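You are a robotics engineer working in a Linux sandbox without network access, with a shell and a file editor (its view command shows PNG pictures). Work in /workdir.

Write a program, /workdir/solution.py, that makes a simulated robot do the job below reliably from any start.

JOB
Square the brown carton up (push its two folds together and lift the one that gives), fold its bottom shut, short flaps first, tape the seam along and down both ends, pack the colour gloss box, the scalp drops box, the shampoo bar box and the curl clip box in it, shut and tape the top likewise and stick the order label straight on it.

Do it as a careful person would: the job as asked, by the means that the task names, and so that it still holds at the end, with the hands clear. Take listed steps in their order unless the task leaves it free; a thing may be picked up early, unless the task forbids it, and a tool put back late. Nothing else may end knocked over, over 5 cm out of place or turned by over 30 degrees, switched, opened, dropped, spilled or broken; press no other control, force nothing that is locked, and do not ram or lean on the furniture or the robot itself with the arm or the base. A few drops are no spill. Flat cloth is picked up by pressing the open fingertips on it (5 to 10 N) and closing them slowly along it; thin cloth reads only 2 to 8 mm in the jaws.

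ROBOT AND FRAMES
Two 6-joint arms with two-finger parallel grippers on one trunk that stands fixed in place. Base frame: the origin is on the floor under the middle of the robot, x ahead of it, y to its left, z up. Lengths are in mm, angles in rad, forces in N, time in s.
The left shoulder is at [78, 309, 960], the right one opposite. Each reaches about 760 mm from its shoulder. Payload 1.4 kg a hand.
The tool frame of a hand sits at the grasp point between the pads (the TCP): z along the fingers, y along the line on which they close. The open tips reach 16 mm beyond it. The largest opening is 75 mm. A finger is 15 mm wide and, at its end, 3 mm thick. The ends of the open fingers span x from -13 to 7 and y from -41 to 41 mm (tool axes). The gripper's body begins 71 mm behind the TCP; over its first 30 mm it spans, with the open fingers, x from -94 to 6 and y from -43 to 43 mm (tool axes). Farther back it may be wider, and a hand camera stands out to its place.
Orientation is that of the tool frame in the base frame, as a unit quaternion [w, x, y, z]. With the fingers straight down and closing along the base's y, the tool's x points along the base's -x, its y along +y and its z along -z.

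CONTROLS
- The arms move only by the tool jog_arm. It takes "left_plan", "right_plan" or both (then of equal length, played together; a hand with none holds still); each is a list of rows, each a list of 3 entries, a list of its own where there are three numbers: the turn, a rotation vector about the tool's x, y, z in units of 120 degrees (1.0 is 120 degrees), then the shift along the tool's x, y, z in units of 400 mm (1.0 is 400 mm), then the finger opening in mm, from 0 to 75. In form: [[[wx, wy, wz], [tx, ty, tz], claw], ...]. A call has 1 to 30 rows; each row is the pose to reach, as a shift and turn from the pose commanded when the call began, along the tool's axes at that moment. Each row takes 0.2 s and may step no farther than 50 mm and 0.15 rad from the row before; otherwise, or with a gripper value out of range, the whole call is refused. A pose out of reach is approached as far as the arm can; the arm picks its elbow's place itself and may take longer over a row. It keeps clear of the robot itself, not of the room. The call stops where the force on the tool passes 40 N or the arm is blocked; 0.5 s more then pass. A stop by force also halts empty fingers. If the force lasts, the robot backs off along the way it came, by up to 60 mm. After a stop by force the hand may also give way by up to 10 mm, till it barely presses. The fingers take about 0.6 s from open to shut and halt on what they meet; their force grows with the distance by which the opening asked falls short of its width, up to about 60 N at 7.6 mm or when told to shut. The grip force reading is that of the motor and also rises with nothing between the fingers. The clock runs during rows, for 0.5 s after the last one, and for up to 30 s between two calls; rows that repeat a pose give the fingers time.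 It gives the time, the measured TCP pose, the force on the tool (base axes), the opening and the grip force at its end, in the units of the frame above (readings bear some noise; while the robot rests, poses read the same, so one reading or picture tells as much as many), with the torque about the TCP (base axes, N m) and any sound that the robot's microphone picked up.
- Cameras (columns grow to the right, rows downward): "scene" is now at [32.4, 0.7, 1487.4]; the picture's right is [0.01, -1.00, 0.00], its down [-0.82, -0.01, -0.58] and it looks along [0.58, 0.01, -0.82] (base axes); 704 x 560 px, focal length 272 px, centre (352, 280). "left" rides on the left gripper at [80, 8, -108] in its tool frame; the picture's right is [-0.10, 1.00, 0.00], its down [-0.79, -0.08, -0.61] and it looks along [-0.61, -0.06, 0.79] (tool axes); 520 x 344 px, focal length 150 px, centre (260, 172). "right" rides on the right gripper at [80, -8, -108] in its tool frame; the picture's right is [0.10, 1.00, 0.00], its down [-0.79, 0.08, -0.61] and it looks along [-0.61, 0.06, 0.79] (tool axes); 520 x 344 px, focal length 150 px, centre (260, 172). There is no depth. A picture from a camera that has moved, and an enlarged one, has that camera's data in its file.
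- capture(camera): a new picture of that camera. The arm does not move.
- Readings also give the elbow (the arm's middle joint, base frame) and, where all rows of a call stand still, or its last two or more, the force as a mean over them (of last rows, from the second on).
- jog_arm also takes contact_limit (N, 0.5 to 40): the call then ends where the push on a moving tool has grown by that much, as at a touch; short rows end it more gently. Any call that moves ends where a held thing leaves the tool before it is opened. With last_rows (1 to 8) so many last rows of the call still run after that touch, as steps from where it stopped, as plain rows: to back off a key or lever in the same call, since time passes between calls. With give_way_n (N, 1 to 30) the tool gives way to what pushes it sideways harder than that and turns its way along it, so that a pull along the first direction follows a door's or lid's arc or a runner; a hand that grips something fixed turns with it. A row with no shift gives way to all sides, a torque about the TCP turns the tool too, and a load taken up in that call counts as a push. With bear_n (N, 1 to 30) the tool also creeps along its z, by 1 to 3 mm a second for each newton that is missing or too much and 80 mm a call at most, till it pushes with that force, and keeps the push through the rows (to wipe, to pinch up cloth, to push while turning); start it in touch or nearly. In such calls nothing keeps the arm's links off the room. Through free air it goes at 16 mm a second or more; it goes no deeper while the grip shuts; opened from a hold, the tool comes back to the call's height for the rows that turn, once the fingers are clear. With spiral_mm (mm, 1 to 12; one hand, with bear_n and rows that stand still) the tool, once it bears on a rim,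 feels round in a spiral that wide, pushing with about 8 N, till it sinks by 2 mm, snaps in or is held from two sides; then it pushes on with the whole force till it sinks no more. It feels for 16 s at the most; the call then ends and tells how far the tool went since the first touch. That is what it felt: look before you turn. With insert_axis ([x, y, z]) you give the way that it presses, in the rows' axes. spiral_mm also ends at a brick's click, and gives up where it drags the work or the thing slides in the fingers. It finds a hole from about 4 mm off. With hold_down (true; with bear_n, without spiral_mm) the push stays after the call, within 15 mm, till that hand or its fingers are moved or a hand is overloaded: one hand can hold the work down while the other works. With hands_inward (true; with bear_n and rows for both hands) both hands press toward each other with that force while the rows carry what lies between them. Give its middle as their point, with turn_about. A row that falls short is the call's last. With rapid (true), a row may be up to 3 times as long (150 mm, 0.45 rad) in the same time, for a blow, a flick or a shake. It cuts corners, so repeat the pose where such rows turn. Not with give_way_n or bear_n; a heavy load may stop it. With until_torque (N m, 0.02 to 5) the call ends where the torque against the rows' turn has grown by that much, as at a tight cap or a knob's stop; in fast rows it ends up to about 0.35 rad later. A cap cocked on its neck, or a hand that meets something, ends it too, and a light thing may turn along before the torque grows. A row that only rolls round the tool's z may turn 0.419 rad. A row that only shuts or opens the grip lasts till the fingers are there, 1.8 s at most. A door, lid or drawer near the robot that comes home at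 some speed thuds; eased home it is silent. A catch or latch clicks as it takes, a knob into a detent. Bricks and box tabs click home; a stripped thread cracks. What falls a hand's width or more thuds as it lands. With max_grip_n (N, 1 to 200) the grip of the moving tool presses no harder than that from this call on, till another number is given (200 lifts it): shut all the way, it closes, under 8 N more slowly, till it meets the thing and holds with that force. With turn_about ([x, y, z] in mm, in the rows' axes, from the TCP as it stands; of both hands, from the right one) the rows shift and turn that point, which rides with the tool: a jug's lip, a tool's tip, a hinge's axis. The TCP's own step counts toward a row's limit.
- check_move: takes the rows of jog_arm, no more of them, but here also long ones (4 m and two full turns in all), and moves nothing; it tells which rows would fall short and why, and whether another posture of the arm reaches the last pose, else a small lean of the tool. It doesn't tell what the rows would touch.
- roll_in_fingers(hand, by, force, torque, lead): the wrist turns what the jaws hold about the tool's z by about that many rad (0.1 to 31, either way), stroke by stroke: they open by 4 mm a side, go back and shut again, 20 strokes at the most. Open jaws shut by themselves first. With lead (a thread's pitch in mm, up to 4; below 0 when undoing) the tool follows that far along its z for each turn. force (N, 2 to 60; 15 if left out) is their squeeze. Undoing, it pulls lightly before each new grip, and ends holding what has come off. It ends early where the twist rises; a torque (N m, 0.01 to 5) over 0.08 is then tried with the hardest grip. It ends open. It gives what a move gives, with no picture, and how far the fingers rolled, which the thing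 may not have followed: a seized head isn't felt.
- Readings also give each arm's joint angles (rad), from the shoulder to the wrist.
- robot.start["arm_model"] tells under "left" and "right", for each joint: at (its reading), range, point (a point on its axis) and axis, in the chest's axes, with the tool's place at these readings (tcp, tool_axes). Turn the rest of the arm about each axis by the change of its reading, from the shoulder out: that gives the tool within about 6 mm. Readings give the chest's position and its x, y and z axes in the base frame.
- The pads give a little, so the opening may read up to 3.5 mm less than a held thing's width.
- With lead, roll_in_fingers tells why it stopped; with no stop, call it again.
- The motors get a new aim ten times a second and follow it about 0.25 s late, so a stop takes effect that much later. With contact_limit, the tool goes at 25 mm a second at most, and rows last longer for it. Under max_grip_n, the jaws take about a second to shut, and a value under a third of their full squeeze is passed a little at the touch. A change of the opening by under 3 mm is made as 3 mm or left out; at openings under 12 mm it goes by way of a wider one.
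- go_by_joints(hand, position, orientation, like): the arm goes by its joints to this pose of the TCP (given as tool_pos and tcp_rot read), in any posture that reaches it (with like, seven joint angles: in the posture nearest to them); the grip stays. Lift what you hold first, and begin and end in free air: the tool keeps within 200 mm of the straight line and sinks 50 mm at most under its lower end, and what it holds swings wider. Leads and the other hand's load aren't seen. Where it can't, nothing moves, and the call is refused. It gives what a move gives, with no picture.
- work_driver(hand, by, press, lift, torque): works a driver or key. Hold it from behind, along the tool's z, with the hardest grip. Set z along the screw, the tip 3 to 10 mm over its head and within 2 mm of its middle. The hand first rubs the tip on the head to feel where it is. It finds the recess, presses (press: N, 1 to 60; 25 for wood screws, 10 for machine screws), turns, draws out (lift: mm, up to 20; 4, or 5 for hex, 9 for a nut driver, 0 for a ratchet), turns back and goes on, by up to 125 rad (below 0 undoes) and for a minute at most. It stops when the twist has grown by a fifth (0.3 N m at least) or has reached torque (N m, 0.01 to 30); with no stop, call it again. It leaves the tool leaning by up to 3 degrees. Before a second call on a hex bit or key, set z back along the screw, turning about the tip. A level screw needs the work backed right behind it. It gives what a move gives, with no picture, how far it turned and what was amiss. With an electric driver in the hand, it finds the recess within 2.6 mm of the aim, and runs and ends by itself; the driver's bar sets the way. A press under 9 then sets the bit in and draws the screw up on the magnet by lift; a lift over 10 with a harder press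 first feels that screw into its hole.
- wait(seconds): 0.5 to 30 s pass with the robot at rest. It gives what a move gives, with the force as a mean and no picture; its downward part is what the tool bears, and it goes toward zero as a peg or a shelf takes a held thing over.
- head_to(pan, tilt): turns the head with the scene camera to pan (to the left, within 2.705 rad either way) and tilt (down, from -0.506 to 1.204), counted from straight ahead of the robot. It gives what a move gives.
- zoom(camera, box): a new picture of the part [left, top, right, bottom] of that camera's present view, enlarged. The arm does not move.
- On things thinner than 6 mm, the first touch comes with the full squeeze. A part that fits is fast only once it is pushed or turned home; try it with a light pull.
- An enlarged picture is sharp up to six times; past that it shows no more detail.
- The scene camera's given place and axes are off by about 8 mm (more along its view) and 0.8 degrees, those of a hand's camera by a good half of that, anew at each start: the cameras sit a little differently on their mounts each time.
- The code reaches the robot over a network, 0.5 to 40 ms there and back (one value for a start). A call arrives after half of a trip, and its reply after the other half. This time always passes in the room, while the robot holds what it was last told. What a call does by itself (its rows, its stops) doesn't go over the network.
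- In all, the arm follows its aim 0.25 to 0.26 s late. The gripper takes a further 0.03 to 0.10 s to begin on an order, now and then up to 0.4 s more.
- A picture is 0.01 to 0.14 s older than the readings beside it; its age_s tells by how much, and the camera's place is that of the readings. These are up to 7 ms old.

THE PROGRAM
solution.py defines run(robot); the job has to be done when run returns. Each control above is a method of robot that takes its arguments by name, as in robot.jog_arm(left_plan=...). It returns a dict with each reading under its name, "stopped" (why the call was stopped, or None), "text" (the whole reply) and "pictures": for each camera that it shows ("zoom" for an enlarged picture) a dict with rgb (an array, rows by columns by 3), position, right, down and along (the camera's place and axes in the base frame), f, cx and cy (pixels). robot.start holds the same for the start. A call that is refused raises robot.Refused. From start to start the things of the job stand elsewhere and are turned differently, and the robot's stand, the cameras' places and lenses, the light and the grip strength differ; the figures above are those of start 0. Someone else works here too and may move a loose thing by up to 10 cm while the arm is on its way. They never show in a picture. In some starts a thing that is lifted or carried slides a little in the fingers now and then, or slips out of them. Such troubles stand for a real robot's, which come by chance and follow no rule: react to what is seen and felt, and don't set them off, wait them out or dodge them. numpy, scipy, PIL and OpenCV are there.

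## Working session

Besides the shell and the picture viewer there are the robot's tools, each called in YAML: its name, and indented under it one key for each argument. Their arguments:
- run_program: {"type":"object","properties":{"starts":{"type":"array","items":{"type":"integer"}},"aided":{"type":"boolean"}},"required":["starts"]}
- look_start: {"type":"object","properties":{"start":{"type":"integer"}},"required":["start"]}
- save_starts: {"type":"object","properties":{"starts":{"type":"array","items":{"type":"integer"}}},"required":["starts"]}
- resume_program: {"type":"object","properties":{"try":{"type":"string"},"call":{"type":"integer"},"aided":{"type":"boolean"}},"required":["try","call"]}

Start 0 reads:
t: 0.0
left_tool_pos: [279.7, 433.7, 949.4]
left_tcp_rot: [-0.019, -0.008, 1.0, -0.002]
left_force: [0.3, 0.3, 0.6]
left_torque: [0.01, 0.03, 0.01]
left_width: 75.1
left_grasp_force: 0.1
left_joint angles: [-0.464, 0.131, 0.0, 1.815, 1.232, 1.583, -0.449]
left_elbow: [109.0, 324.1, 1222.0]
right_tool_pos: [328.1, -220.1, 953.5]
right_tcp_rot: [0.003, -0.002, 1.0, 0.005]
right_force: [-0.3, -0.1, 0.2]
right_torque: [0.0, -0.01, 0.02]
right_width: 75.1
right_grasp_force: 0.1
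right_joint angles: [0.248, 0.187, 0.0, 1.724, 1.22, 1.562, 0.241]
right_elbow: [127.1, -283.1, 1219.1]
chest position: [0.3, -0.1, 959.9]
chest axes: [[1.0, -0.0002, 0.0], [0.0002, 1.0, 0.0], [0.0, 0.0, 1.0]]
head pan, tilt: [0.009, 0.956]
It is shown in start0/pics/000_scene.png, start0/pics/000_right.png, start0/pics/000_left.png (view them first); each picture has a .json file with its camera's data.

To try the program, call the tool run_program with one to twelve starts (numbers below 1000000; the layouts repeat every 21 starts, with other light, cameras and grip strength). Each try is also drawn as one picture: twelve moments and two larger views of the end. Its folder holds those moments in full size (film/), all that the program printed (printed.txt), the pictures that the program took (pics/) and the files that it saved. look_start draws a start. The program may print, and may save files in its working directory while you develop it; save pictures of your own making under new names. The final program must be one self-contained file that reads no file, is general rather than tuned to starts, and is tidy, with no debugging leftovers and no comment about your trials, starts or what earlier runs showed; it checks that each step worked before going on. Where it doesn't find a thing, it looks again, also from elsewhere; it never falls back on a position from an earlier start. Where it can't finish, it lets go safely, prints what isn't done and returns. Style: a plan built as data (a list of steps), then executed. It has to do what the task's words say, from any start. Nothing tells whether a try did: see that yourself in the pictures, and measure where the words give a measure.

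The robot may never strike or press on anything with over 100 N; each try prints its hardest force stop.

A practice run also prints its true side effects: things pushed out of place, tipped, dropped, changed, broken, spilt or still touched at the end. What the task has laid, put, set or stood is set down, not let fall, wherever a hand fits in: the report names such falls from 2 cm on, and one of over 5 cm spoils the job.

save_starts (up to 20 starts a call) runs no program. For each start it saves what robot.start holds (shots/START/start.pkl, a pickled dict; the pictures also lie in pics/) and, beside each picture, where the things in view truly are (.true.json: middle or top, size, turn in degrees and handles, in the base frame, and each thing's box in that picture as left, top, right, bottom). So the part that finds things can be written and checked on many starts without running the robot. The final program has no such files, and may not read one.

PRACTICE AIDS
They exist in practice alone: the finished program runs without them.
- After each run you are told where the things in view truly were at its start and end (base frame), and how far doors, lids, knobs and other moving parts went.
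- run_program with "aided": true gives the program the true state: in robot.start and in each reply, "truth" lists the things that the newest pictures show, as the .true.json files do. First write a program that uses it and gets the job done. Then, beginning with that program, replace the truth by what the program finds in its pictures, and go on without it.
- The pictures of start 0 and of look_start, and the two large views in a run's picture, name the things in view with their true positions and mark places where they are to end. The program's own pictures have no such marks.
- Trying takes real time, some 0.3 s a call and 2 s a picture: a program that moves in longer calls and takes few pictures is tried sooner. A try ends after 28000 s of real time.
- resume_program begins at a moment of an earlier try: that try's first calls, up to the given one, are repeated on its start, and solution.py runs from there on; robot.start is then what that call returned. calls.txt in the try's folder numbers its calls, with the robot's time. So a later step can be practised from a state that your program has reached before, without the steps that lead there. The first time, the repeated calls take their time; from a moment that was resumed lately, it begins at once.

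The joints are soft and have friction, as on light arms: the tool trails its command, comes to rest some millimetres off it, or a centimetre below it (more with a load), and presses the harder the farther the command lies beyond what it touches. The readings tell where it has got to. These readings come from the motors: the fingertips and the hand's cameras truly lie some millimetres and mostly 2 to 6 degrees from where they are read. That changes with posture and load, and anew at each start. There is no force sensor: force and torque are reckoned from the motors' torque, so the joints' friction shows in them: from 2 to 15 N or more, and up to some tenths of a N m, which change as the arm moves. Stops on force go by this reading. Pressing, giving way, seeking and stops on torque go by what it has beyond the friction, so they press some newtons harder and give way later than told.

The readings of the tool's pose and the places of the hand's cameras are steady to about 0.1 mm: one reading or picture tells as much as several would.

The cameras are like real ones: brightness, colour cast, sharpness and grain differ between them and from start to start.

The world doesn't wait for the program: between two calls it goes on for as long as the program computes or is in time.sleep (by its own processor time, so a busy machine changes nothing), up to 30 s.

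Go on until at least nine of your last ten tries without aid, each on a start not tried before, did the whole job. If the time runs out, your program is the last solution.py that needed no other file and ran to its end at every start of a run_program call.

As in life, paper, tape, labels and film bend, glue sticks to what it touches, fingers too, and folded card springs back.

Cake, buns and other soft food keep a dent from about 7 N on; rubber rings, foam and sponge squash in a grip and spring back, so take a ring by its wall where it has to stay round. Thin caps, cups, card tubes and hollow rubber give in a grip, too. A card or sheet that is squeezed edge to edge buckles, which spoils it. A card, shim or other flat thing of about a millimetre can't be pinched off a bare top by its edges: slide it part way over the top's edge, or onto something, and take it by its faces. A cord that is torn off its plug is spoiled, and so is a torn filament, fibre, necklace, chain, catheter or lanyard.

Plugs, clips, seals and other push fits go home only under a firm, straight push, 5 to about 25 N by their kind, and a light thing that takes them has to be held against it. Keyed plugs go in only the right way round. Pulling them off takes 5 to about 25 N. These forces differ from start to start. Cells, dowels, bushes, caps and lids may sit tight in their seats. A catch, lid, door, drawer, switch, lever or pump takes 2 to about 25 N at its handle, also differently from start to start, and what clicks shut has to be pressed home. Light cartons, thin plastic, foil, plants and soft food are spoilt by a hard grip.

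```bash
cd /workdir; ls -laR . | head -50; cat start0/pics/*.json; nproc; free -g; python3 -c "import sys; print(sys.version)"; pip list 2>/dev/null
```

```text
.:
total 16
drwxr-xr-x  4 agent agent 4096 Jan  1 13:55 .
drwxr-xr-x 22 root  root  4096 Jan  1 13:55 ..
drwxr-xr-x  2 agent agent 4096 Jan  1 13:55 pics
drwxr-xr-x  3 agent agent 4096 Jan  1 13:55 start0

./pics:
total 8
drwxr-xr-x 2 agent agent 4096 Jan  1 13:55 .
drwxr-xr-x 4 agent agent 4096 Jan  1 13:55 ..

./start0:
total 12
drwxr-xr-x 3 agent agent 4096 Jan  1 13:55 .
drwxr-xr-x 4 agent agent 4096 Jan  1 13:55 ..
drwxr-xr-x 2 agent agent 4096 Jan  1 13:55 pics

./start0/pics:
total 1252
drwxr-xr-x 2 agent agent   4096 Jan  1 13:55 .
drwxr-xr-x 3 agent agent   4096 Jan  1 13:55 ..
-rw-r--r-- 1 agent agent    197 Jan  1  1970 000_left.json
-rw-r--r-- 1 agent agent 333517 Jan  1  1970 000_left.png
-rw-r--r-- 1 agent agent    196 Jan  1  1970 000_right.json
-rw-r--r-- 1 agent agent 258091 Jan  1  1970 000_right.png
-rw-r--r-- 1 agent agent    187 Jan  1  1970 000_scene.json
-rw-r--r-- 1 agent agent 662097 Jan  1  1970 000_scene.png
{"position": [204.4, 440.5, 1060.6], "right": [0.0831, 0.9965, -0.0067], "down": [0.8107, -0.0636, 0.582], "along": [0.5796, -0.0538, -0.8131], "f": 150.1, "cx": 260.0, "cy": 172.0, "age_s": 0.017}{"position": [247.8, -229.5, 1060.5], "right": [-0.1017, 0.9948, 0.0104], "down": [0.7826, 0.0735, 0.6181], "along": [0.6142, 0.0711, -0.786], "f": 150.1, "cx": 260.0, "cy": 172.0, "age_s": 0.039}{"position": [32.4, 0.7, 1487.4], "right": [0.009, -1.0, 0.0], "down": [-0.8167, -0.0073, -0.577], "along": [0.577, 0.0052, -0.8167], "f": 272.4, "cx": 352.0, "cy": 280.0, "age_s": 0.023}2
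               total        used        free      shared  buff/cache   available
Mem:               3           0           3           0           0           3
Swap:              0           0           0
3.13.15 (main, Aug  5 2026, 12:25:43) [GCC 15.3.0]
```

View /workdir/start0/pics/000_scene.png

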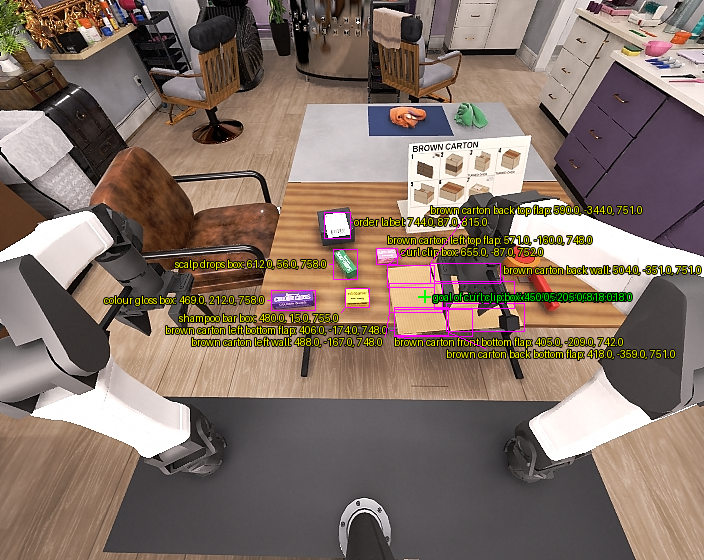

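View /workdir/start0/pics/000_right.png

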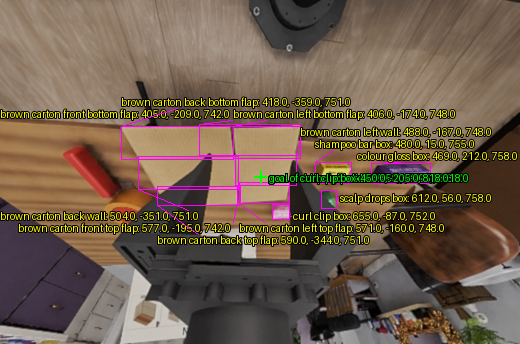

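View /workdir/start0/pics/000_left.png

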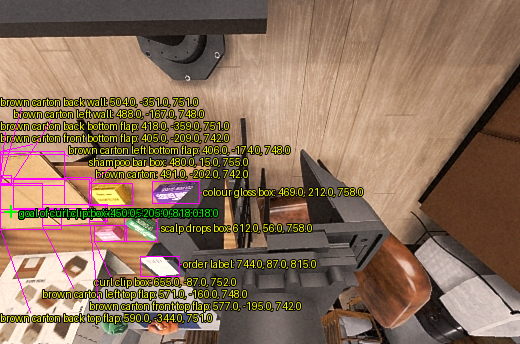

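save_starts:
  starts: [0,1,2,3,4,5,6,7,8,9,10,11,12,13,14,15,16,17,18,19]

```text
shots/0: start.pkl, pics/000_scene.true.json, pics/000_right.true.json, pics/000_left.true.json
shots/1: start.pkl, pics/000_scene.true.json, pics/000_right.true.json, pics/000_left.true.json
shots/2: start.pkl, pics/000_scene.true.json, pics/000_right.true.json, pics/000_left.true.json
shots/3: start.pkl, pics/000_scene.true.json, pics/000_right.true.json, pics/000_left.true.json
shots/4: start.pkl, pics/000_scene.true.json, pics/000_right.true.json, pics/000_left.true.json
shots/5: start.pkl, pics/000_scene.true.json, pics/000_right.true.json, pics/000_left.true.json
shots/6: start.pkl, pics/000_scene.true.json, pics/000_right.true.json, pics/000_left.true.json
shots/7: start.pkl, pics/000_scene.true.json, pics/000_right.true.json, pics/000_left.true.json
shots/8: start.pkl, pics/000_scene.true.json, pics/000_right.true.json, pics/000_left.true.json
shots/9: start.pkl, pics/000_scene.true.json, pics/000_right.true.json, pics/000_left.true.json
shots/10: start.pkl, pics/000_scene.true.json, pics/000_right.true.json, pics/000_left.true.json
shots/11: start.pkl, pics/000_scene.true.json, pics/000_right.true.json, pics/000_left.true.json
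shots/12: start.pkl, pics/000_scene.true.json, pics/000_right.true.json, pics/000_left.true.json
shots/13: start.pkl, pics/000_scene.true.json, pics/000_right.true.json, pics/000_left.true.json
shots/14: start.pkl, pics/000_scene.true.json, pics/000_right.true.json, pics/000_left.true.json
shots/15: start.pkl, pics/000_scene.true.json, pics/000_right.true.json, pics/000_left.true.json
shots/16: start.pkl, pics/000_scene.true.json, pics/000_right.true.json, pics/000_left.true.json
shots/17: start.pkl, pics/000_scene.true.json, pics/000_right.true.json, pics/000_left.true.json
shots/18: start.pkl, pics/000_scene.true.json, pics/000_right.true.json, pics/000_left.true.json
shots/19: start.pkl, pics/000_scene.true.json, pics/000_right.true.json, pics/000_left.true.json
```

look_start:
  start: 1

```text
t: 0.0
left_tool_pos: [341.5, 201.2, 974.9]
left_tcp_rot: [0.006, 0.004, 1.0, -0.004]
left_force: [-0.9, -0.3, 0.0]
left_torque: [-0.01, 0.0, 0.0]
left_width: 75.0
left_grasp_force: 0.0
left_joint angles: [0.295, 0.248, 0.0, 1.566, 1.316, 1.567, 0.286]
left_elbow: [141.2, 275.0, 1215.9]
right_tool_pos: [270.2, -49.4, 953.7]
right_tcp_rot: [0.011, -0.011, 1.0, 0.002]
right_force: [-0.3, -1.3, 0.9]
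right_torque: [-0.01, -0.01, 0.0]
right_width: 75.0
right_grasp_force: 0.1
right_joint angles: [0.785, 0.314, 0.0, 1.56, 1.25, 1.583, 0.764]
right_elbow: [131.8, -228.0, 1211.0]
chest position: [0.0, 0.1, 960.2]
chest axes: [[1.0, 0.0, 0.0], [0.0, 1.0, 0.0], [0.0, 0.0, 1.0]]
head pan, tilt: [0.124, 1.03]
pictures: runs/002_start1/pics/000_scene.png, runs/002_start1/pics/000_right.png, runs/002_start1/pics/000_left.png
```

```bash
cd /workdir; python3 -c "
import json,pickle
d=json.load(open('shots/0/pics/000_scene.true.json'))
print(json.dumps(d,indent=None)[:9000])
s=pickle.load(open('shots/0/start.pkl','rb'))
for k,v in s.items():
    if k!='pictures': print(k,':',v)
print(s['pictures'].keys(), s['pictures']['scene'].keys())
"; ls shots/0/pics; python3 -c "
import numpy, scipy, cv2, PIL; print(numpy.__version__, scipy.__version__, cv2.__version__, PIL.__version__)
import importlib
for m in ['matplotlib','mujoco','sklearn','skimage','torch','numba']:
    try: importlib.import_module(m); print(m,'ok')
    except Exception as e: print(m,'no')
"
```

```text
{"time_s": 0.0, "things": [{"name": "brown carton", "centre": [491.0, -202.0, 742.0], "size": [220.0, 96.0, 4.0], "yaw": -85.0, "tilt": 0, "foot_top_z": [740.0, 743.0]}, {"name": "colour gloss box", "centre": [469.0, 212.0, 758.0], "size": [36.0, 125.0, 36.0], "yaw": -174.0, "tilt": 0, "foot_top_z": [740.0, 776.0], "box": [271, 290, 315, 310]}, {"name": "brown carton inside", "top": [450.0, -205.0, 818.0], "size": [208.0, 138.0], "yaw": -85.0}, {"name": "scalp drops box", "centre": [612.0, 56.0, 758.0], "size": [36.0, 100.0, 36.0], "yaw": 120.0, "tilt": 0, "foot_top_z": [740.0, 776.0], "box": [333, 249, 357, 279]}, {"name": "shampoo bar box", "centre": [480.0, 15.0, 755.0], "size": [50.0, 70.0, 30.0], "yaw": 3.0, "tilt":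 0, "foot_top_z": [740.0, 770.0], "box": [345, 288, 369, 307]}, {"name": "curl clip box", "centre": [655.0, -87.0, 752.0], "size": [45.0, 65.0, 25.0], "yaw": 7.0, "tilt": 0, "foot_top_z": [740.0, 765.0], "box": [376, 248, 397, 264]}, {"name": "order label", "centre": [744.0, 87.0, 815.0], "size": [76.0, 114.0, 0.0], "yaw": -78.0, "tilt": 0, "foot_top_z": [814.0, 816.0], "box": [324, 212, 350, 238]}, {"name": "brown carton left bottom flap", "centre": [406.0, -174.0, 748.0], "handles": [[379.0, -200.0, 749.0]], "moves": "turns", "axis": [0.08, -1.0, 0.03], "pivot": [444.0, -171.0, 748.0], "now": 0.0, "shut_open": [90.0, 0.0], "box": [394, 307, 448, 335]}, {"name": "brown carton front bottom flap", "centre": [405.0, -209.0, 742.0], "handles": [[373.0, -176.0, 742.0]], "moves": "turns", "axis": [-0.08, 1.0, 0.0], "pivot": [443.0, -206.0, 742.0], "now": 0.0, "shut_open": [90.0, 0.0], "box": [394, 309, 472, 336]}, {"name": "brown carton back bottom flap", "centre": [418.0, -359.0, 751.0], "handles": [[391.0, -397.0, 751.0]], "moves": "turns", "axis": [0.08, -1.0, 0.0], "pivot": [456.0, -355.0, 751.0], "now": 0.0, "shut_open": [90.0, 0.0], "box": [446, 303, 524, 331]}, {"name": "brown carton left wall", "centre": [488.0, -167.0, 748.0], "moves": "turns", "axis": [-1.0, -0.08, 0.0], "pivot": [495.0, -242.0, 749.0], "now": 2.0, "shut_open": [90.0, 0.0], "box": [389, 283, 442, 312]}, {"name": "brown carton back wall", "centre": [504.0, -351.0, 751.0], "moves": "turns", "axis": [-1.0, -0.08, 0.0], "pivot": [513.0, -461.0, 749.0], "now": 178.0, "shut_open": [90.0, 0.0], "box": [434, 281, 514, 308]}, {"name": "brown carton left top flap", "centre": [571.0, -160.0, 748.0], "handles": [[600.0, -157.0, 748.0]], "moves": "turns", "axis": [-0.08, 1.0, -0.03], "pivot": [533.0, -163.0, 748.0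], "now": 0.0, "shut_open": [90.0, 0.0], "box": [387, 265, 434, 287]}, {"name": "brown carton front top flap", "centre": [577.0, -195.0, 742.0], "handles": [[607.0, -192.0, 742.0]], "moves": "turns", "axis": [0.08, -1.0, 0.0], "pivot": [539.0, -198.0, 742.0], "now": 0.0, "shut_open": [90.0, 0.0]}, {"name": "brown carton back top flap", "centre": [590.0, -344.0, 751.0], "handles": [[620.0, -341.0, 751.0]], "moves": "turns", "axis": [-0.08, 1.0, 0.0], "pivot": [552.0, -347.0, 751.0], "now": 0.0, "shut_open": [90.0, 0.0], "box": [430, 263, 500, 283]}]}
stopped : None
text : t: 0.0
left_tool_pos: [279.7, 433.7, 949.4]
left_tcp_rot: [-0.019, -0.008, 1.0, -0.002]
left_force: [0.3, 0.3, 0.6]
left_torque: [0.01, 0.03, 0.01]
left_width: 75.1
left_grasp_force: 0.1
left_joint angles: [-0.464, 0.131, 0.0, 1.815, 1.232, 1.583, -0.449]
left_elbow: [109.0, 324.1, 1222.0]
right_tool_pos: [328.1, -220.1, 953.5]
right_tcp_rot: [0.003, -0.002, 1.0, 0.005]
right_force: [-0.3, -0.1, 0.2]
right_torque: [0.0, -0.01, 0.02]
right_width: 75.1
right_grasp_force: 0.1
right_joint angles: [0.248, 0.187, 0.0, 1.724, 1.22, 1.562, 0.241]
right_elbow: [127.1, -283.1, 1219.1]
chest position: [0.3, -0.1, 959.9]
chest axes: [[1.0, -0.0002, 0.0], [0.0002, 1.0, 0.0], [0.0, 0.0, 1.0]]
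head pan, tilt: [0.009, 0.956]
t : 0.0
left_tool_pos : [279.7, 433.7, 949.4]
left_tcp_rot : [-0.019, -0.008, 1.0, -0.002]
left_force : [0.3, 0.3, 0.6]
left_torque : [0.01, 0.03, 0.01]
left_width : 75.1
left_grasp_force : 0.1
left_joint angles : [-0.464, 0.131, 0.0, 1.815, 1.232, 1.583, -0.449]
left_elbow : [109.0, 324.1, 1222.0]
right_tool_pos : [328.1, -220.1, 953.5]
right_tcp_rot : [0.003, -0.002, 1.0, 0.005]
right_force : [-0.3, -0.1, 0.2]
right_torque : [0.0, -0.01, 0.02]
right_width : 75.1
right_grasp_force : 0.1
right_joint angles : [0.248, 0.187, 0.0, 1.724, 1.22, 1.562, 0.241]
right_elbow : [127.1, -283.1, 1219.1]
chest position : [0.3, -0.1, 959.9]
chest axes : [[1.0, -0.0002, 0.0], [0.0002, 1.0, 0.0], [0.0, 0.0, 1.0]]
head pan, tilt : [0.009, 0.956]
arm_model : {'left': {'at': [-0.46443, 0.13073, 0.0, 1.81497, 1.2315, 1.58354, -0.4482], 'range': [[-2.58309, 3.01942], [-1.53589, 2.05949], [0.0, 0.0], [0.03491, 3.05433], [-1.53589, 1.53589], [0.03491, 3.10669], [-2.05949, 2.05949]], 'point': [[60.0, 300.0, -40.9], [77.9, 308.9, 0.0], [77.9, 308.9, 0.0], [108.7, 324.4, 261.7], [332.1, 436.3, 227.9], [365.1, 452.8, 152.5], [328.4, 435.0, 118.6]], 'axis': [[0.0, 0.0, -1.0], [-0.4479, 0.8941, 0.0], [0.0, 0.0, 0.0], [-0.4479, 0.8941, 0.0], [-0.4479, 0.8941, 0.0], [0.8935, 0.4476, -0.0357], [0.0376, 0.0046, 0.9993]], 'slides': [False, False, False, False, False, False, False], 'tcp': [279.6, 433.7, -10.6], 'tool_axes': [[-0.9992, -0.016, 0.0377], [-0.0161, 0.9999, -0.004], [-0.0376, -0.0046, -0.9993]]}, 'right': {'at': [0.24731, 0.1871, 0.0, 1.72508, 1.22016, 1.56277, 0.24138], 'range': [[-2.58309, 3.01942], [-1.53589, 2.05949], [0.0, 0.0], [0.03491, 3.05433], [-1.53589, 1.53589], [0.03491, 3.10669], [-2.05949, 2.05949]], 'point': [[60.0, -300.0, -40.9], [79.4, -295.1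, 0.0], [79.4, -295.1, 0.0], [127.0, -283.1, 259.4], [370.3, -221.6, 233.9], [409.3, -211.8, 160.2], [371.2, -221.1, 124.6]], 'axis': [[0.0, 0.0, 1.0], [-0.2448, 0.9696, 0.0], [0.0, 0.0, 0.0], [-0.2448, 0.9696, 0.0], [-0.2448, 0.9696, 0.0], [-0.9695, -0.2448, -0.0092], [0.0069, 0.0101, -0.9999]], 'slides': [False, False, False, False, False, False, False], 'tcp': [328.1, -220.1, -6.7], 'tool_axes': [[-1.0, -0.006, -0.007], [-0.006, 0.9999, 0.01], [0.0069, 0.0101, -0.9999]]}}
dict_keys(['scene', 'right', 'left']) dict_keys(['position', 'right', 'down', 'along', 'f', 'cx', 'cy', 'age_s', 'rgb'])
000_left.json
000_left.png
000_left.true.json
000_right.json
000_right.png
000_right.true.json
000_scene.json
000_scene.png
000_scene.true.json
2.3.5 1.16.1 4.12.0 12.3.0
matplotlib no
mujoco ok
sklearn no
skimage no
torch no
numba no
```

View /workdir/runs/002_start1/pics/000_scene.png

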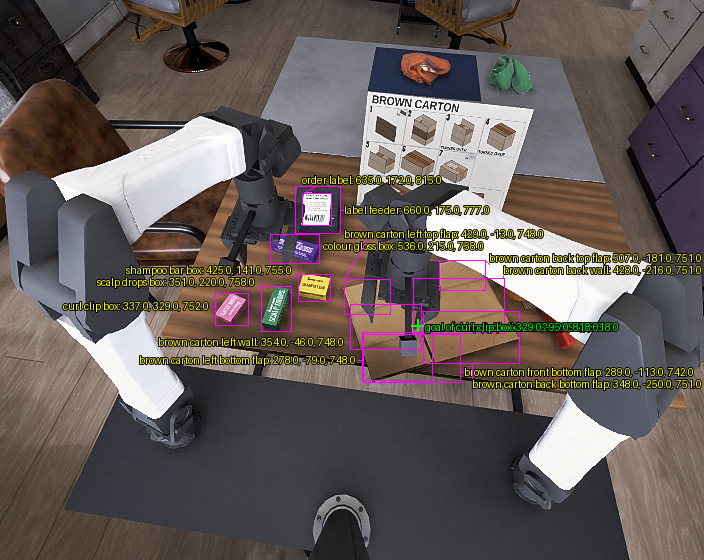

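```bash
cd /workdir; python3 -c "
import json,pickle,glob
for i in range(20):
    T={}
    for c in ['scene','left','right']:
        d=json.load(open(f'shots/{i}/pics/000_{c}.true.json'))
        for t in d['things']: T.setdefault(t['name'],t)
    s=pickle.load(open(f'shots/{i}/start.pkl','rb'))
    print('---',i, s['left_tool_pos'], s['right_tool_pos'], s['head pan, tilt'], round(s['pictures']['scene']['f']), round(s['pictures']['left']['f']))
    for n,t in T.items():
        if 'flap' in n or 'wall' in n: continue
        print('   ',n, t.get('centre',t.get('top')), t.get('size'), t.get('yaw'), {k:v for k,v in t.items() if k not in ['name','centre','top','size','yaw','box','tilt']})
"
python3 -c "
from PIL import Image
import pickle
ims=[Image.fromarray(pickle.load(open(f'/workdir/shots/{i}/start.pkl','rb'))['pictures']['scene']['rgb']) for i in range(20)]
import os; os.makedirs('/workdir/v',exist_ok=True)
for k in range(0,20,6):
    W=Image.new('RGB',(704*3,560*2))
    for j,im in enumerate(ims[k:k+6]): W.paste(im,(704*(j%3),560*(j//3)))
    W.save(f'/workdir/v/ov{k}.png')
"
```

```text
--- 0 [279.7, 433.7, 949.4] [328.1, -220.1, 953.5] [0.009, 0.956] 272 150
    brown carton [491.0, -202.0, 742.0] [220.0, 96.0, 4.0] -85.0 {'foot_top_z': [740.0, 743.0]}
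    colour gloss box [469.0, 212.0, 758.0] [36.0, 125.0, 36.0] -174.0 {'foot_top_z': [740.0, 776.0]}
    brown carton inside [450.0, -205.0, 818.0] [208.0, 138.0] -85.0 {}
    scalp drops box [612.0, 56.0, 758.0] [36.0, 100.0, 36.0] 120.0 {'foot_top_z': [740.0, 776.0]}
    shampoo bar box [480.0, 15.0, 755.0] [50.0, 70.0, 30.0] 3.0 {'foot_top_z': [740.0, 770.0]}
    curl clip box [655.0, -87.0, 752.0] [45.0, 65.0, 25.0] 7.0 {'foot_top_z': [740.0, 765.0]}
    order label [744.0, 87.0, 815.0] [76.0, 114.0, 0.0] -78.0 {'foot_top_z': [814.0, 816.0]}
--- 1 [341.5, 201.2, 974.9] [270.2, -49.4, 953.7] [0.124, 1.03] 334 150
    brown carton [368.0, -78.0, 742.0] [220.0, 96.0, 4.0] -67.0 {'foot_top_z': [740.0, 743.0]}
    colour gloss box [536.0, 215.0, 758.0] [36.0, 125.0, 36.0] 168.0 {'foot_top_z': [740.0, 776.0]}
    brown carton inside [329.0, -95.0, 818.0] [208.0, 138.0] -67.0 {}
    scalp drops box [351.0, 220.0, 758.0] [36.0, 100.0, 36.0] -94.0 {'foot_top_z': [740.0, 776.0]}
    shampoo bar box [425.0, 141.0, 755.0] [50.0, 70.0, 30.0] 177.0 {'foot_top_z': [740.0, 770.0]}
    curl clip box [337.0, 329.0, 752.0] [45.0, 65.0, 25.0] 73.0 {'foot_top_z': [740.0, 765.0]}
    order label [635.0, 172.0, 815.0] [76.0, 114.0, 0.0] -84.0 {'foot_top_z': [814.0, 816.0]}
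    label feeder [660.0, 175.0, 777.0] [120.0, 118.0, 75.0] -84.0 {'foot_top_z': [740.0, 815.0]}
--- 2 [355.3, 177.4, 954.3] [268.6, -61.7, 996.6] [0.079, 1.016] 358 150
    colour gloss box [455.0, 114.0, 758.0] [36.0, 125.0, 36.0] 17.0 {'foot_top_z': [740.0, 776.0]}
    brown carton inside [401.0, -78.0, 818.0] [208.0, 138.0] -108.0 {}
    scalp drops box [368.0, 259.0, 758.0] [36.0, 100.0, 36.0] 26.0 {'foot_top_z': [740.0, 776.0]}
    shampoo bar box [314.0, 108.0, 755.0] [50.0, 70.0, 30.0] -84.0 {'foot_top_z': [740.0, 770.0]}
    curl clip box [550.0, 255.0, 752.0] [45.0, 65.0, 25.0] 34.0 {'foot_top_z': [740.0, 765.0]}
    order label [617.0, 116.0, 815.0] [76.0, 114.0, 0.0] -85.0 {'foot_top_z': [814.0, 816.0]}
    label feeder [643.0, 118.0, 777.0] [120.0, 118.0, 75.0] -85.0 {'foot_top_z': [740.0, 815.0]}
--- 3 [268.2, 449.9, 983.8] [338.3, -203.9, 953.8] [-0.091, 0.942] 340 150
    brown carton [495.0, -185.0, 742.0] [220.0, 96.0, 4.0] -103.0 {'foot_top_z': [740.0, 743.0]}
    colour gloss box [488.0, 277.0, 758.0] [36.0, 125.0, 36.0] 65.0 {'foot_top_z': [740.0, 776.0]}
    brown carton inside [454.0, -175.0, 818.0] [208.0, 138.0] -103.0 {}
    scalp drops box [476.0, 134.0, 758.0] [36.0, 100.0, 36.0] -114.0 {'foot_top_z': [740.0, 776.0]}
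    shampoo bar box [467.0, 16.0, 755.0] [50.0, 70.0, 30.0] -26.0 {'foot_top_z': [740.0, 770.0]}
    curl clip box [562.0, 51.0, 752.0] [45.0, 65.0, 25.0] 84.0 {'foot_top_z': [740.0, 765.0]}
    order label [680.0, 132.0, 815.0] [76.0, 114.0, 0.0] -98.0 {'foot_top_z': [814.0, 816.0]}
--- 4 [318.4, 115.4, 953.2] [304.9, -135.3, 954.6] [-0.113, 1.04] 333 150
    brown carton [405.0, -169.0, 742.0] [220.0, 96.0, 4.0] -85.0 {'foot_top_z': [740.0, 743.0]}
    colour gloss box [386.0, 136.0, 758.0] [36.0, 125.0, 36.0] -1.0 {'foot_top_z': [740.0, 776.0]}
    brown carton inside [363.0, -173.0, 818.0] [208.0, 138.0] -85.0 {}
    scalp drops box [468.0, 182.0, 758.0] [36.0, 100.0, 36.0] -17.0 {'foot_top_z': [740.0, 776.0]}
    shampoo bar box [321.0, 13.0, 755.0] [50.0, 70.0, 30.0] 166.0 {'foot_top_z': [740.0, 770.0]}
    curl clip box [482.0, 10.0, 752.0] [45.0, 65.0, 25.0] -38.0 {'foot_top_z': [740.0, 765.0]}
    order label [587.0, 136.0, 815.0] [76.0, 114.0, 0.0] -80.0 {'foot_top_z': [814.0, 816.0]}
    label feeder [613.0, 141.0, 777.0] [120.0, 118.0, 75.0] -80.0 {'foot_top_z': [740.0, 815.0]}
--- 5 [281.9, 431.5, 1011.5] [281.3, -179.2, 999.3] [0.047, 1.014] 342 150
    colour gloss box [418.0, 140.0, 758.0] [36.0, 125.0, 36.0] 25.0 {'foot_top_z': [740.0, 776.0]}
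    brown carton inside [498.0, -195.0, 818.0] [208.0, 138.0] -90.0 {}
    scalp drops box [589.0, 105.0, 758.0] [36.0, 100.0, 36.0] -161.0 {'foot_top_z': [740.0, 776.0]}
    shampoo bar box [448.0, 21.0, 755.0] [50.0, 70.0, 30.0] 2.0 {'foot_top_z': [740.0, 770.0]}
    curl clip box [545.0, -49.0, 752.0] [45.0, 65.0, 25.0] -74.0 {'foot_top_z': [740.0, 765.0]}
    order label [690.0, 30.0, 815.0] [76.0, 114.0, 0.0] -90.0 {'foot_top_z': [814.0, 816.0]}
--- 6 [286.4, 425.6, 1011.7] [281.9, -178.8, 1016.7] [-0.101, 0.813] 318 150
    brown carton [493.0, -239.0, 742.0] [220.0, 96.0, 4.0] -95.0 {'foot_top_z': [740.0, 743.0]}
    colour gloss box [466.0, 107.0, 758.0] [36.0, 125.0, 36.0] 167.0 {'foot_top_z': [740.0, 776.0]}
    brown carton inside [451.0, -236.0, 818.0] [208.0, 138.0] -95.0 {}
    scalp drops box [386.0, 150.0, 758.0] [36.0, 100.0, 36.0] -171.0 {'foot_top_z': [740.0, 776.0]}
    shampoo bar box [567.0, 94.0, 755.0] [50.0, 70.0, 30.0] 136.0 {'foot_top_z': [740.0, 770.0]}
    curl clip box [550.0, -59.0, 752.0] [45.0, 65.0, 25.0] -37.0 {'foot_top_z': [740.0, 765.0]}
    order label [712.0, 76.0, 815.0] [76.0, 114.0, 0.0] -123.0 {'foot_top_z': [814.0, 816.0]}
--- 7 [331.7, 213.7, 952.2] [316.2, -106.0, 954.7] [0.031, 1.035] 333 150
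    brown carton [364.0, -80.0, 742.0] [220.0, 96.0, 4.0] -71.0 {'foot_top_z': [740.0, 743.0]}
    colour gloss box [395.0, 281.0, 758.0] [36.0, 125.0, 36.0] -11.0 {'foot_top_z': [740.0, 776.0]}
    brown carton inside [324.0, -93.0, 818.0] [208.0, 138.0] -71.0 {}
    scalp drops box [313.0, 119.0, 758.0] [36.0, 100.0, 36.0] -169.0 {'foot_top_z': [740.0, 776.0]}
    shampoo bar box [514.0, 159.0, 755.0] [50.0, 70.0, 30.0] 76.0 {'foot_top_z': [740.0, 770.0]}
    curl clip box [416.0, 136.0, 752.0] [45.0, 65.0, 25.0] 53.0 {'foot_top_z': [740.0, 765.0]}
    order label [622.0, 126.0, 815.0] [76.0, 114.0, 0.0] -110.0 {'foot_top_z': [814.0, 816.0]}
    label feeder [646.0, 118.0, 777.0] [120.0, 118.0, 75.0] -110.0 {'foot_top_z': [740.0, 815.0]}
--- 8 [344.6, 196.7, 954.0] [267.7, -78.0, 1014.2] [0.161, 0.939] 334 150
    colour gloss box [548.0, 307.0, 758.0] [36.0, 125.0, 36.0] -98.0 {'foot_top_z': [740.0, 776.0]}
    brown carton inside [457.0, -70.0, 818.0] [208.0, 138.0] -94.0 {}
    scalp drops box [446.0, 135.0, 758.0] [36.0, 100.0, 36.0] -71.0 {'foot_top_z': [740.0, 776.0]}
    shampoo bar box [627.0, 165.0, 755.0] [50.0, 70.0, 30.0] 176.0 {'foot_top_z': [740.0, 770.0]}
    curl clip box [608.0, 66.0, 752.0] [45.0, 65.0, 25.0] 165.0 {'foot_top_z': [740.0, 765.0]}
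    order label [714.0, 124.0, 815.0] [76.0, 114.0, 0.0] -100.0 {'foot_top_z': [814.0, 816.0]}
    label feeder [739.0, 120.0, 777.0] [120.0, 118.0, 75.0] -100.0 {'foot_top_z': [740.0, 815.0]}
--- 9 [360.2, 165.0, 953.4] [354.4, -171.5, 954.0] [-0.18, 0.967] 268 150
    colour gloss box [542.0, 198.0, 758.0] [36.0, 125.0, 36.0] 113.0 {'foot_top_z': [740.0, 776.0]}
    brown carton inside [498.0, -145.0, 818.0] [208.0, 138.0] -90.0 {}
    scalp drops box [455.0, 95.0, 758.0] [36.0, 100.0, 36.0] -90.0 {'foot_top_z': [740.0, 776.0]}
    shampoo bar box [383.0, 22.0, 755.0] [50.0, 70.0, 30.0] -166.0 {'foot_top_z': [740.0, 770.0]}
    curl clip box [595.0, 79.0, 752.0] [45.0, 65.0, 25.0] -109.0 {'foot_top_z': [740.0, 765.0]}
    order label [690.0, 80.0, 815.0] [76.0, 114.0, 0.0] -90.0 {'foot_top_z': [814.0, 816.0]}
    label feeder [716.0, 80.0, 777.0] [120.0, 118.0, 75.0] -90.0 {'foot_top_z': [740.0, 815.0]}
--- 10 [295.2, 401.6, 954.4] [306.4, -249.3, 1002.2] [-0.049, 0.895] 300 150
    brown carton [463.0, -290.0, 742.0] [220.0, 96.0, 4.0] -99.0 {'foot_top_z': [740.0, 743.0]}
    colour gloss box [404.0, 154.0, 758.0] [36.0, 125.0, 36.0] 67.0 {'foot_top_z': [740.0, 776.0]}
    brown carton inside [421.0, -283.0, 818.0] [208.0, 138.0] -99.0 {}
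    scalp drops box [380.0, 30.0, 758.0] [36.0, 100.0, 36.0] -87.0 {'foot_top_z': [740.0, 776.0]}
    shampoo bar box [424.0, -55.0, 755.0] [50.0, 70.0, 30.0] -167.0 {'foot_top_z': [740.0, 770.0]}
    curl clip box [517.0, 58.0, 752.0] [45.0, 65.0, 25.0] -87.0 {'foot_top_z': [740.0, 765.0]}
    order label [606.0, -13.0, 815.0] [76.0, 114.0, 0.0] -84.0 {'foot_top_z': [814.0, 816.0]}
--- 11 [289.9, 420.7, 1006.4] [324.9, -224.6, 990.9] [-0.077, 1.091] 338 150
    colour gloss box [488.0, 174.0, 758.0] [36.0, 125.0, 36.0] -136.0 {'foot_top_z': [740.0, 776.0]}
    brown carton inside [398.0, -195.0, 818.0] [208.0, 138.0] -90.0 {}
    scalp drops box [355.0, 45.0, 758.0] [36.0, 100.0, 36.0] -90.0 {'foot_top_z': [740.0, 776.0]}
    shampoo bar box [340.0, -27.0, 755.0] [50.0, 70.0, 30.0] -90.0 {'foot_top_z': [740.0, 770.0]}
    curl clip box [450.0, -51.0, 752.0] [45.0, 65.0, 25.0] 83.0 {'foot_top_z': [740.0, 765.0]}
    order label [590.0, 30.0, 815.0] [76.0, 114.0, 0.0] -90.0 {'foot_top_z': [814.0, 816.0]}
    label feeder [616.0, 30.0, 777.0] [120.0, 118.0, 75.0] -90.0 {'foot_top_z': [740.0, 815.0]}
    red tape gun [464.0, -586.0, 769.0] [307.0, 125.0, 58.0] 10.0 {'foot_top_z': [740.0, 798.0], 'handles': [[375.0, -619.0, 769.0]]}
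--- 12 [329.0, 521.2, 953.6] [316.5, -98.5, 954.6] [-0.031, 1.03] 362 150
    brown carton [440.0, -145.0, 742.0] [220.0, 96.0, 4.0] -90.0 {'foot_top_z': [740.0, 743.0]}
    colour gloss box [359.0, 245.0, 758.0] [36.0, 125.0, 36.0] 14.0 {'foot_top_z': [740.0, 776.0]}
    brown carton inside [398.0, -145.0, 818.0] [208.0, 138.0] -90.0 {}
    scalp drops box [491.0, 96.0, 758.0] [36.0, 100.0, 36.0] 84.0 {'foot_top_z': [740.0, 776.0]}
    shampoo bar box [310.0, 81.0, 755.0] [50.0, 70.0, 30.0] -53.0 {'foot_top_z': [740.0, 770.0]}
    curl clip box [533.0, 201.0, 752.0] [45.0, 65.0, 25.0] -28.0 {'foot_top_z': [740.0, 765.0]}
    order label [590.0, 80.0, 815.0] [76.0, 114.0, 0.0] -90.0 {'foot_top_z': [814.0, 816.0]}
    label feeder [616.0, 80.0, 777.0] [120.0, 118.0, 75.0] -90.0 {'foot_top_z': [740.0, 815.0]}
--- 13 [289.3, 413.6, 949.2] [336.9, -205.1, 954.5] [-0.126, 0.878] 339 150
    brown carton [407.0, -234.0, 742.0] [220.0, 96.0, 4.0] -82.0 {'foot_top_z': [740.0, 743.0]}
    colour gloss box [367.0, 145.0, 758.0] [36.0, 125.0, 36.0] -4.0 {'foot_top_z': [740.0, 776.0]}
    brown carton inside [366.0, -239.0, 818.0] [208.0, 138.0] -82.0 {}
    scalp drops box [380.0, -33.0, 758.0] [36.0, 100.0, 36.0] -180.0 {'foot_top_z': [740.0, 776.0]}
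    shampoo bar box [517.0, -25.0, 755.0] [50.0, 70.0, 30.0] -154.0 {'foot_top_z': [740.0, 770.0]}
    curl clip box [515.0, 82.0, 752.0] [45.0, 65.0, 25.0] -145.0 {'foot_top_z': [740.0, 765.0]}
    order label [606.0, 40.0, 815.0] [76.0, 114.0, 0.0] -92.0 {'foot_top_z': [814.0, 816.0]}
    label feeder [632.0, 39.0, 777.0] [120.0, 118.0, 75.0] -92.0 {'foot_top_z': [740.0, 815.0]}
--- 14 [355.5, 178.2, 954.3] [343.0, -195.6, 953.9] [0.223, 0.859] 263 150
    brown carton [527.0, -153.0, 742.0] [220.0, 96.0, 4.0] -84.0 {'foot_top_z': [740.0, 743.0]}
    colour gloss box [578.0, 162.0, 758.0] [36.0, 125.0, 36.0] -60.0 {'foot_top_z': [740.0, 776.0]}
    brown carton inside [485.0, -158.0, 818.0] [208.0, 138.0] -84.0 {}
    scalp drops box [428.0, 216.0, 758.0] [36.0, 100.0, 36.0] -29.0 {'foot_top_z': [740.0, 776.0]}
    shampoo bar box [444.0, 47.0, 755.0] [50.0, 70.0, 30.0] -62.0 {'foot_top_z': [740.0, 770.0]}
    curl clip box [621.0, 45.0, 752.0] [45.0, 65.0, 25.0] -40.0 {'foot_top_z': [740.0, 765.0]}
    order label [718.0, 123.0, 815.0] [76.0, 114.0, 0.0] -94.0 {'foot_top_z': [814.0, 816.0]}
    label feeder [744.0, 121.0, 777.0] [120.0, 118.0, 75.0] -94.0 {'foot_top_z': [740.0, 815.0]}
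--- 15 [276.4, 440.8, 989.2] [283.1, -178.9, 1004.9] [0.082, 0.948] 287 150
    colour gloss box [411.0, 255.0, 758.0] [36.0, 125.0, 36.0] 97.0 {'foot_top_z': [740.0, 776.0]}
    brown carton inside [458.0, -169.0, 818.0] [208.0, 138.0] -114.0 {}
    scalp drops box [482.0, 127.0, 758.0] [36.0, 100.0, 36.0] 47.0 {'foot_top_z': [740.0, 776.0]}
    shampoo bar box [388.0, 4.0, 755.0] [50.0, 70.0, 30.0] -159.0 {'foot_top_z': [740.0, 770.0]}
    curl clip box [517.0, 7.0, 752.0] [45.0, 65.0, 25.0] -109.0 {'foot_top_z': [740.0, 765.0]}
    order label [659.0, 53.0, 815.0] [76.0, 114.0, 0.0] -68.0 {'foot_top_z': [814.0, 816.0]}
--- 16 [283.4, 420.9, 951.1] [334.9, -211.8, 953.9] [-0.379, 1.018] 266 150
    brown carton [429.0, -200.0, 742.0] [220.0, 96.0, 4.0] -63.0 {'foot_top_z': [740.0, 743.0]}
    colour gloss box [436.0, 150.0, 758.0] [36.0, 125.0, 36.0] -101.0 {'foot_top_z': [740.0, 776.0]}
    brown carton inside [391.0, -219.0, 818.0] [208.0, 138.0] -63.0 {}
    scalp drops box [397.0, 64.0, 758.0] [36.0, 100.0, 36.0] -117.0 {'foot_top_z': [740.0, 776.0]}
    shampoo bar box [360.0, -27.0, 755.0] [50.0, 70.0, 30.0] -98.0 {'foot_top_z': [740.0, 770.0]}
    curl clip box [498.0, 15.0, 752.0] [45.0, 65.0, 25.0] 91.0 {'foot_top_z': [740.0, 765.0]}
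    order label [678.0, 37.0, 815.0] [76.0, 114.0, 0.0] -95.0 {'foot_top_z': [814.0, 816.0]}
--- 17 [295.0, 163.1, 1011.6] [270.3, -52.3, 990.8] [0.117, 1.016] 300 150
    colour gloss box [387.0, 365.0, 758.0] [36.0, 125.0, 36.0] -97.0 {'foot_top_z': [740.0, 776.0]}
    brown carton inside [385.0, -69.0, 818.0] [208.0, 138.0] -91.0 {}
    scalp drops box [458.0, 228.0, 758.0] [36.0, 100.0, 36.0] -49.0 {'foot_top_z': [740.0, 776.0]}
    shampoo bar box [341.0, 110.0, 755.0] [50.0, 70.0, 30.0] -88.0 {'foot_top_z': [740.0, 770.0]}
    curl clip box [484.0, 119.0, 752.0] [45.0, 65.0, 25.0] -100.0 {'foot_top_z': [740.0, 765.0]}
    order label [624.0, 176.0, 815.0] [76.0, 114.0, 0.0] -99.0 {'foot_top_z': [814.0, 816.0]}
    label feeder [649.0, 172.0, 777.0] [120.0, 118.0, 75.0] -99.0 {'foot_top_z': [740.0, 815.0]}
--- 18 [263.6, 458.2, 984.5] [289.9, -162.8, 983.7] [-0.024, 0.977] 281 150
    brown carton [459.0, -154.0, 742.0] [220.0, 96.0, 4.0] -88.0 {'foot_top_z': [740.0, 743.0]}
    colour gloss box [697.0, 190.0, 758.0] [36.0, 125.0, 36.0] -93.0 {'foot_top_z': [740.0, 776.0]}
    brown carton inside [417.0, -155.0, 818.0] [208.0, 138.0] -88.0 {}
    scalp drops box [531.0, 243.0, 758.0] [36.0, 100.0, 36.0] -144.0 {'foot_top_z': [740.0, 776.0]}
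    shampoo bar box [568.0, 28.0, 755.0] [50.0, 70.0, 30.0] -152.0 {'foot_top_z': [740.0, 770.0]}
    curl clip box [489.0, 149.0, 752.0] [45.0, 65.0, 25.0] 90.0 {'foot_top_z': [740.0, 765.0]}
    order label [710.0, 61.0, 815.0] [76.0, 114.0, 0.0] -98.0 {'foot_top_z': [814.0, 816.0]}
--- 19 [363.2, 465.0, 955.1] [344.3, -193.5, 954.2] [-0.113, 1.014] 270 150
    brown carton [446.0, -228.0, 742.0] [220.0, 96.0, 4.0] -106.0 {'foot_top_z': [740.0, 743.0]}
    colour gloss box [444.0, 162.0, 758.0] [36.0, 125.0, 36.0] 114.0 {'foot_top_z': [740.0, 776.0]}
    brown carton inside [406.0, -217.0, 818.0] [208.0, 138.0] -106.0 {}
    scalp drops box [347.0, 36.0, 758.0] [36.0, 100.0, 36.0] -90.0 {'foot_top_z': [740.0, 776.0]}
    shampoo bar box [356.0, -38.0, 755.0] [50.0, 70.0, 30.0] -99.0 {'foot_top_z': [740.0, 770.0]}
    curl clip box [504.0, -33.0, 752.0] [45.0, 65.0, 25.0] -116.0 {'foot_top_z': [740.0, 765.0]}
    order label [614.0, 75.0, 815.0] [76.0, 114.0, 0.0] -78.0 {'foot_top_z': [814.0, 816.0]}
    carton leaflet [733.0, -270.0, 873.0] [420.0, 193.0, 265.0] -105.0 {'foot_top_z': [740.0, 1005.0]}
```

View /workdir/v/ov0.png

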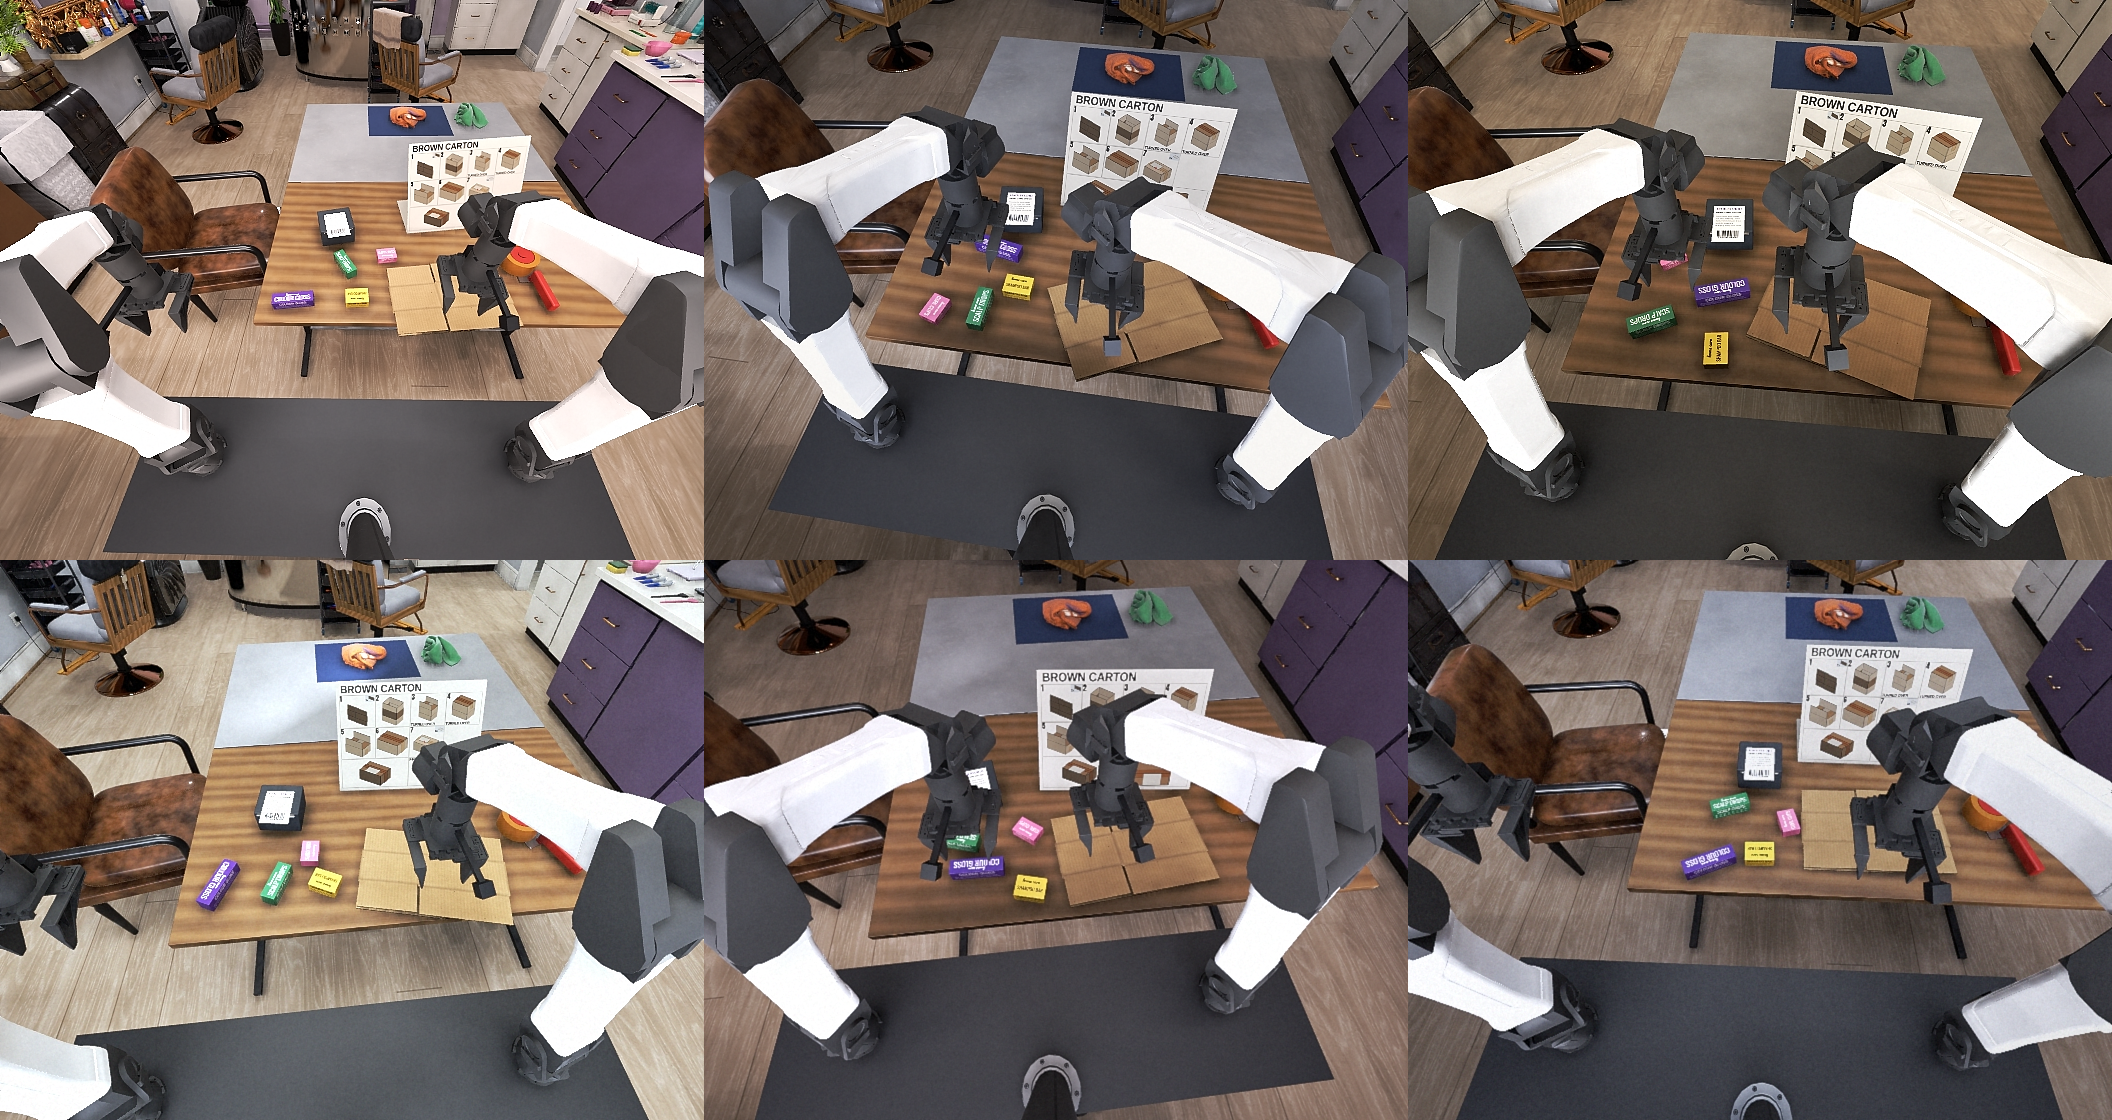

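```bash
cd /workdir; cat > solution.py <<'EOF'
import numpy as np, json
from PIL import Image
from scipy.spatial.transform import Rotation as Rot

def qR(q): return Rot.from_quat([q[1],q[2],q[3],q[0]]).as_matrix()
def Rq(R):
    q=Rot.from_matrix(R).as_quat(); return [float(q[3]),float(q[0]),float(q[1]),float(q[2])]
DOWN=np.array([[-1,0,0],[0,1,0],[0,0,-1.]])
def proj(p,P):
    d=np.array(P,float)-np.array(p['position'])
    z=d@np.array(p['along'])
    return p['cx']+p['f']*(d@np.array(p['right']))/z, p['cy']+p['f']*(d@np.array(p['down']))/z
def run(robot):
    s=robot.start
    print([m for m in dir(robot) if not m.startswith('_')])
    r=robot.go_by_joints(hand='right',position=[200,-560,1100],orientation=Rq(DOWN))
    print(r['text'])
    r=robot.go_by_joints(hand='left',position=[200,560,1100],orientation=Rq(DOWN))
    r=robot.head_to(pan=-0.3,tilt=0.9)
    r=robot.capture(camera='scene')
    print(r.keys())
    p=r['pictures']['scene']
    print(json.dumps(r.get('truth')))
    def zo(P,w):
        u,v=proj(p,P)
        h=w*560/704
        return robot.zoom(camera='scene',box=[int(u-w/2),int(v-h/2),int(u+w/2),int(v+h/2)])
    r=zo([733,-250,873],200); print(r['text']); print({k:v for k,v in r['pictures']['zoom'].items() if k!='rgb'}, r['pictures']['zoom']['rgb'].shape)
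    zo([464,-586,769],130)
    zo([590,30,800],110)
    zo([440,-240,745],200)
    r=robot.jog_arm(right_plan=[[[0,0,0],[-0.1,0,0],75]])
    print(r['text']); print(r['pictures'].keys())
EOF
```

```text
(no output)
```

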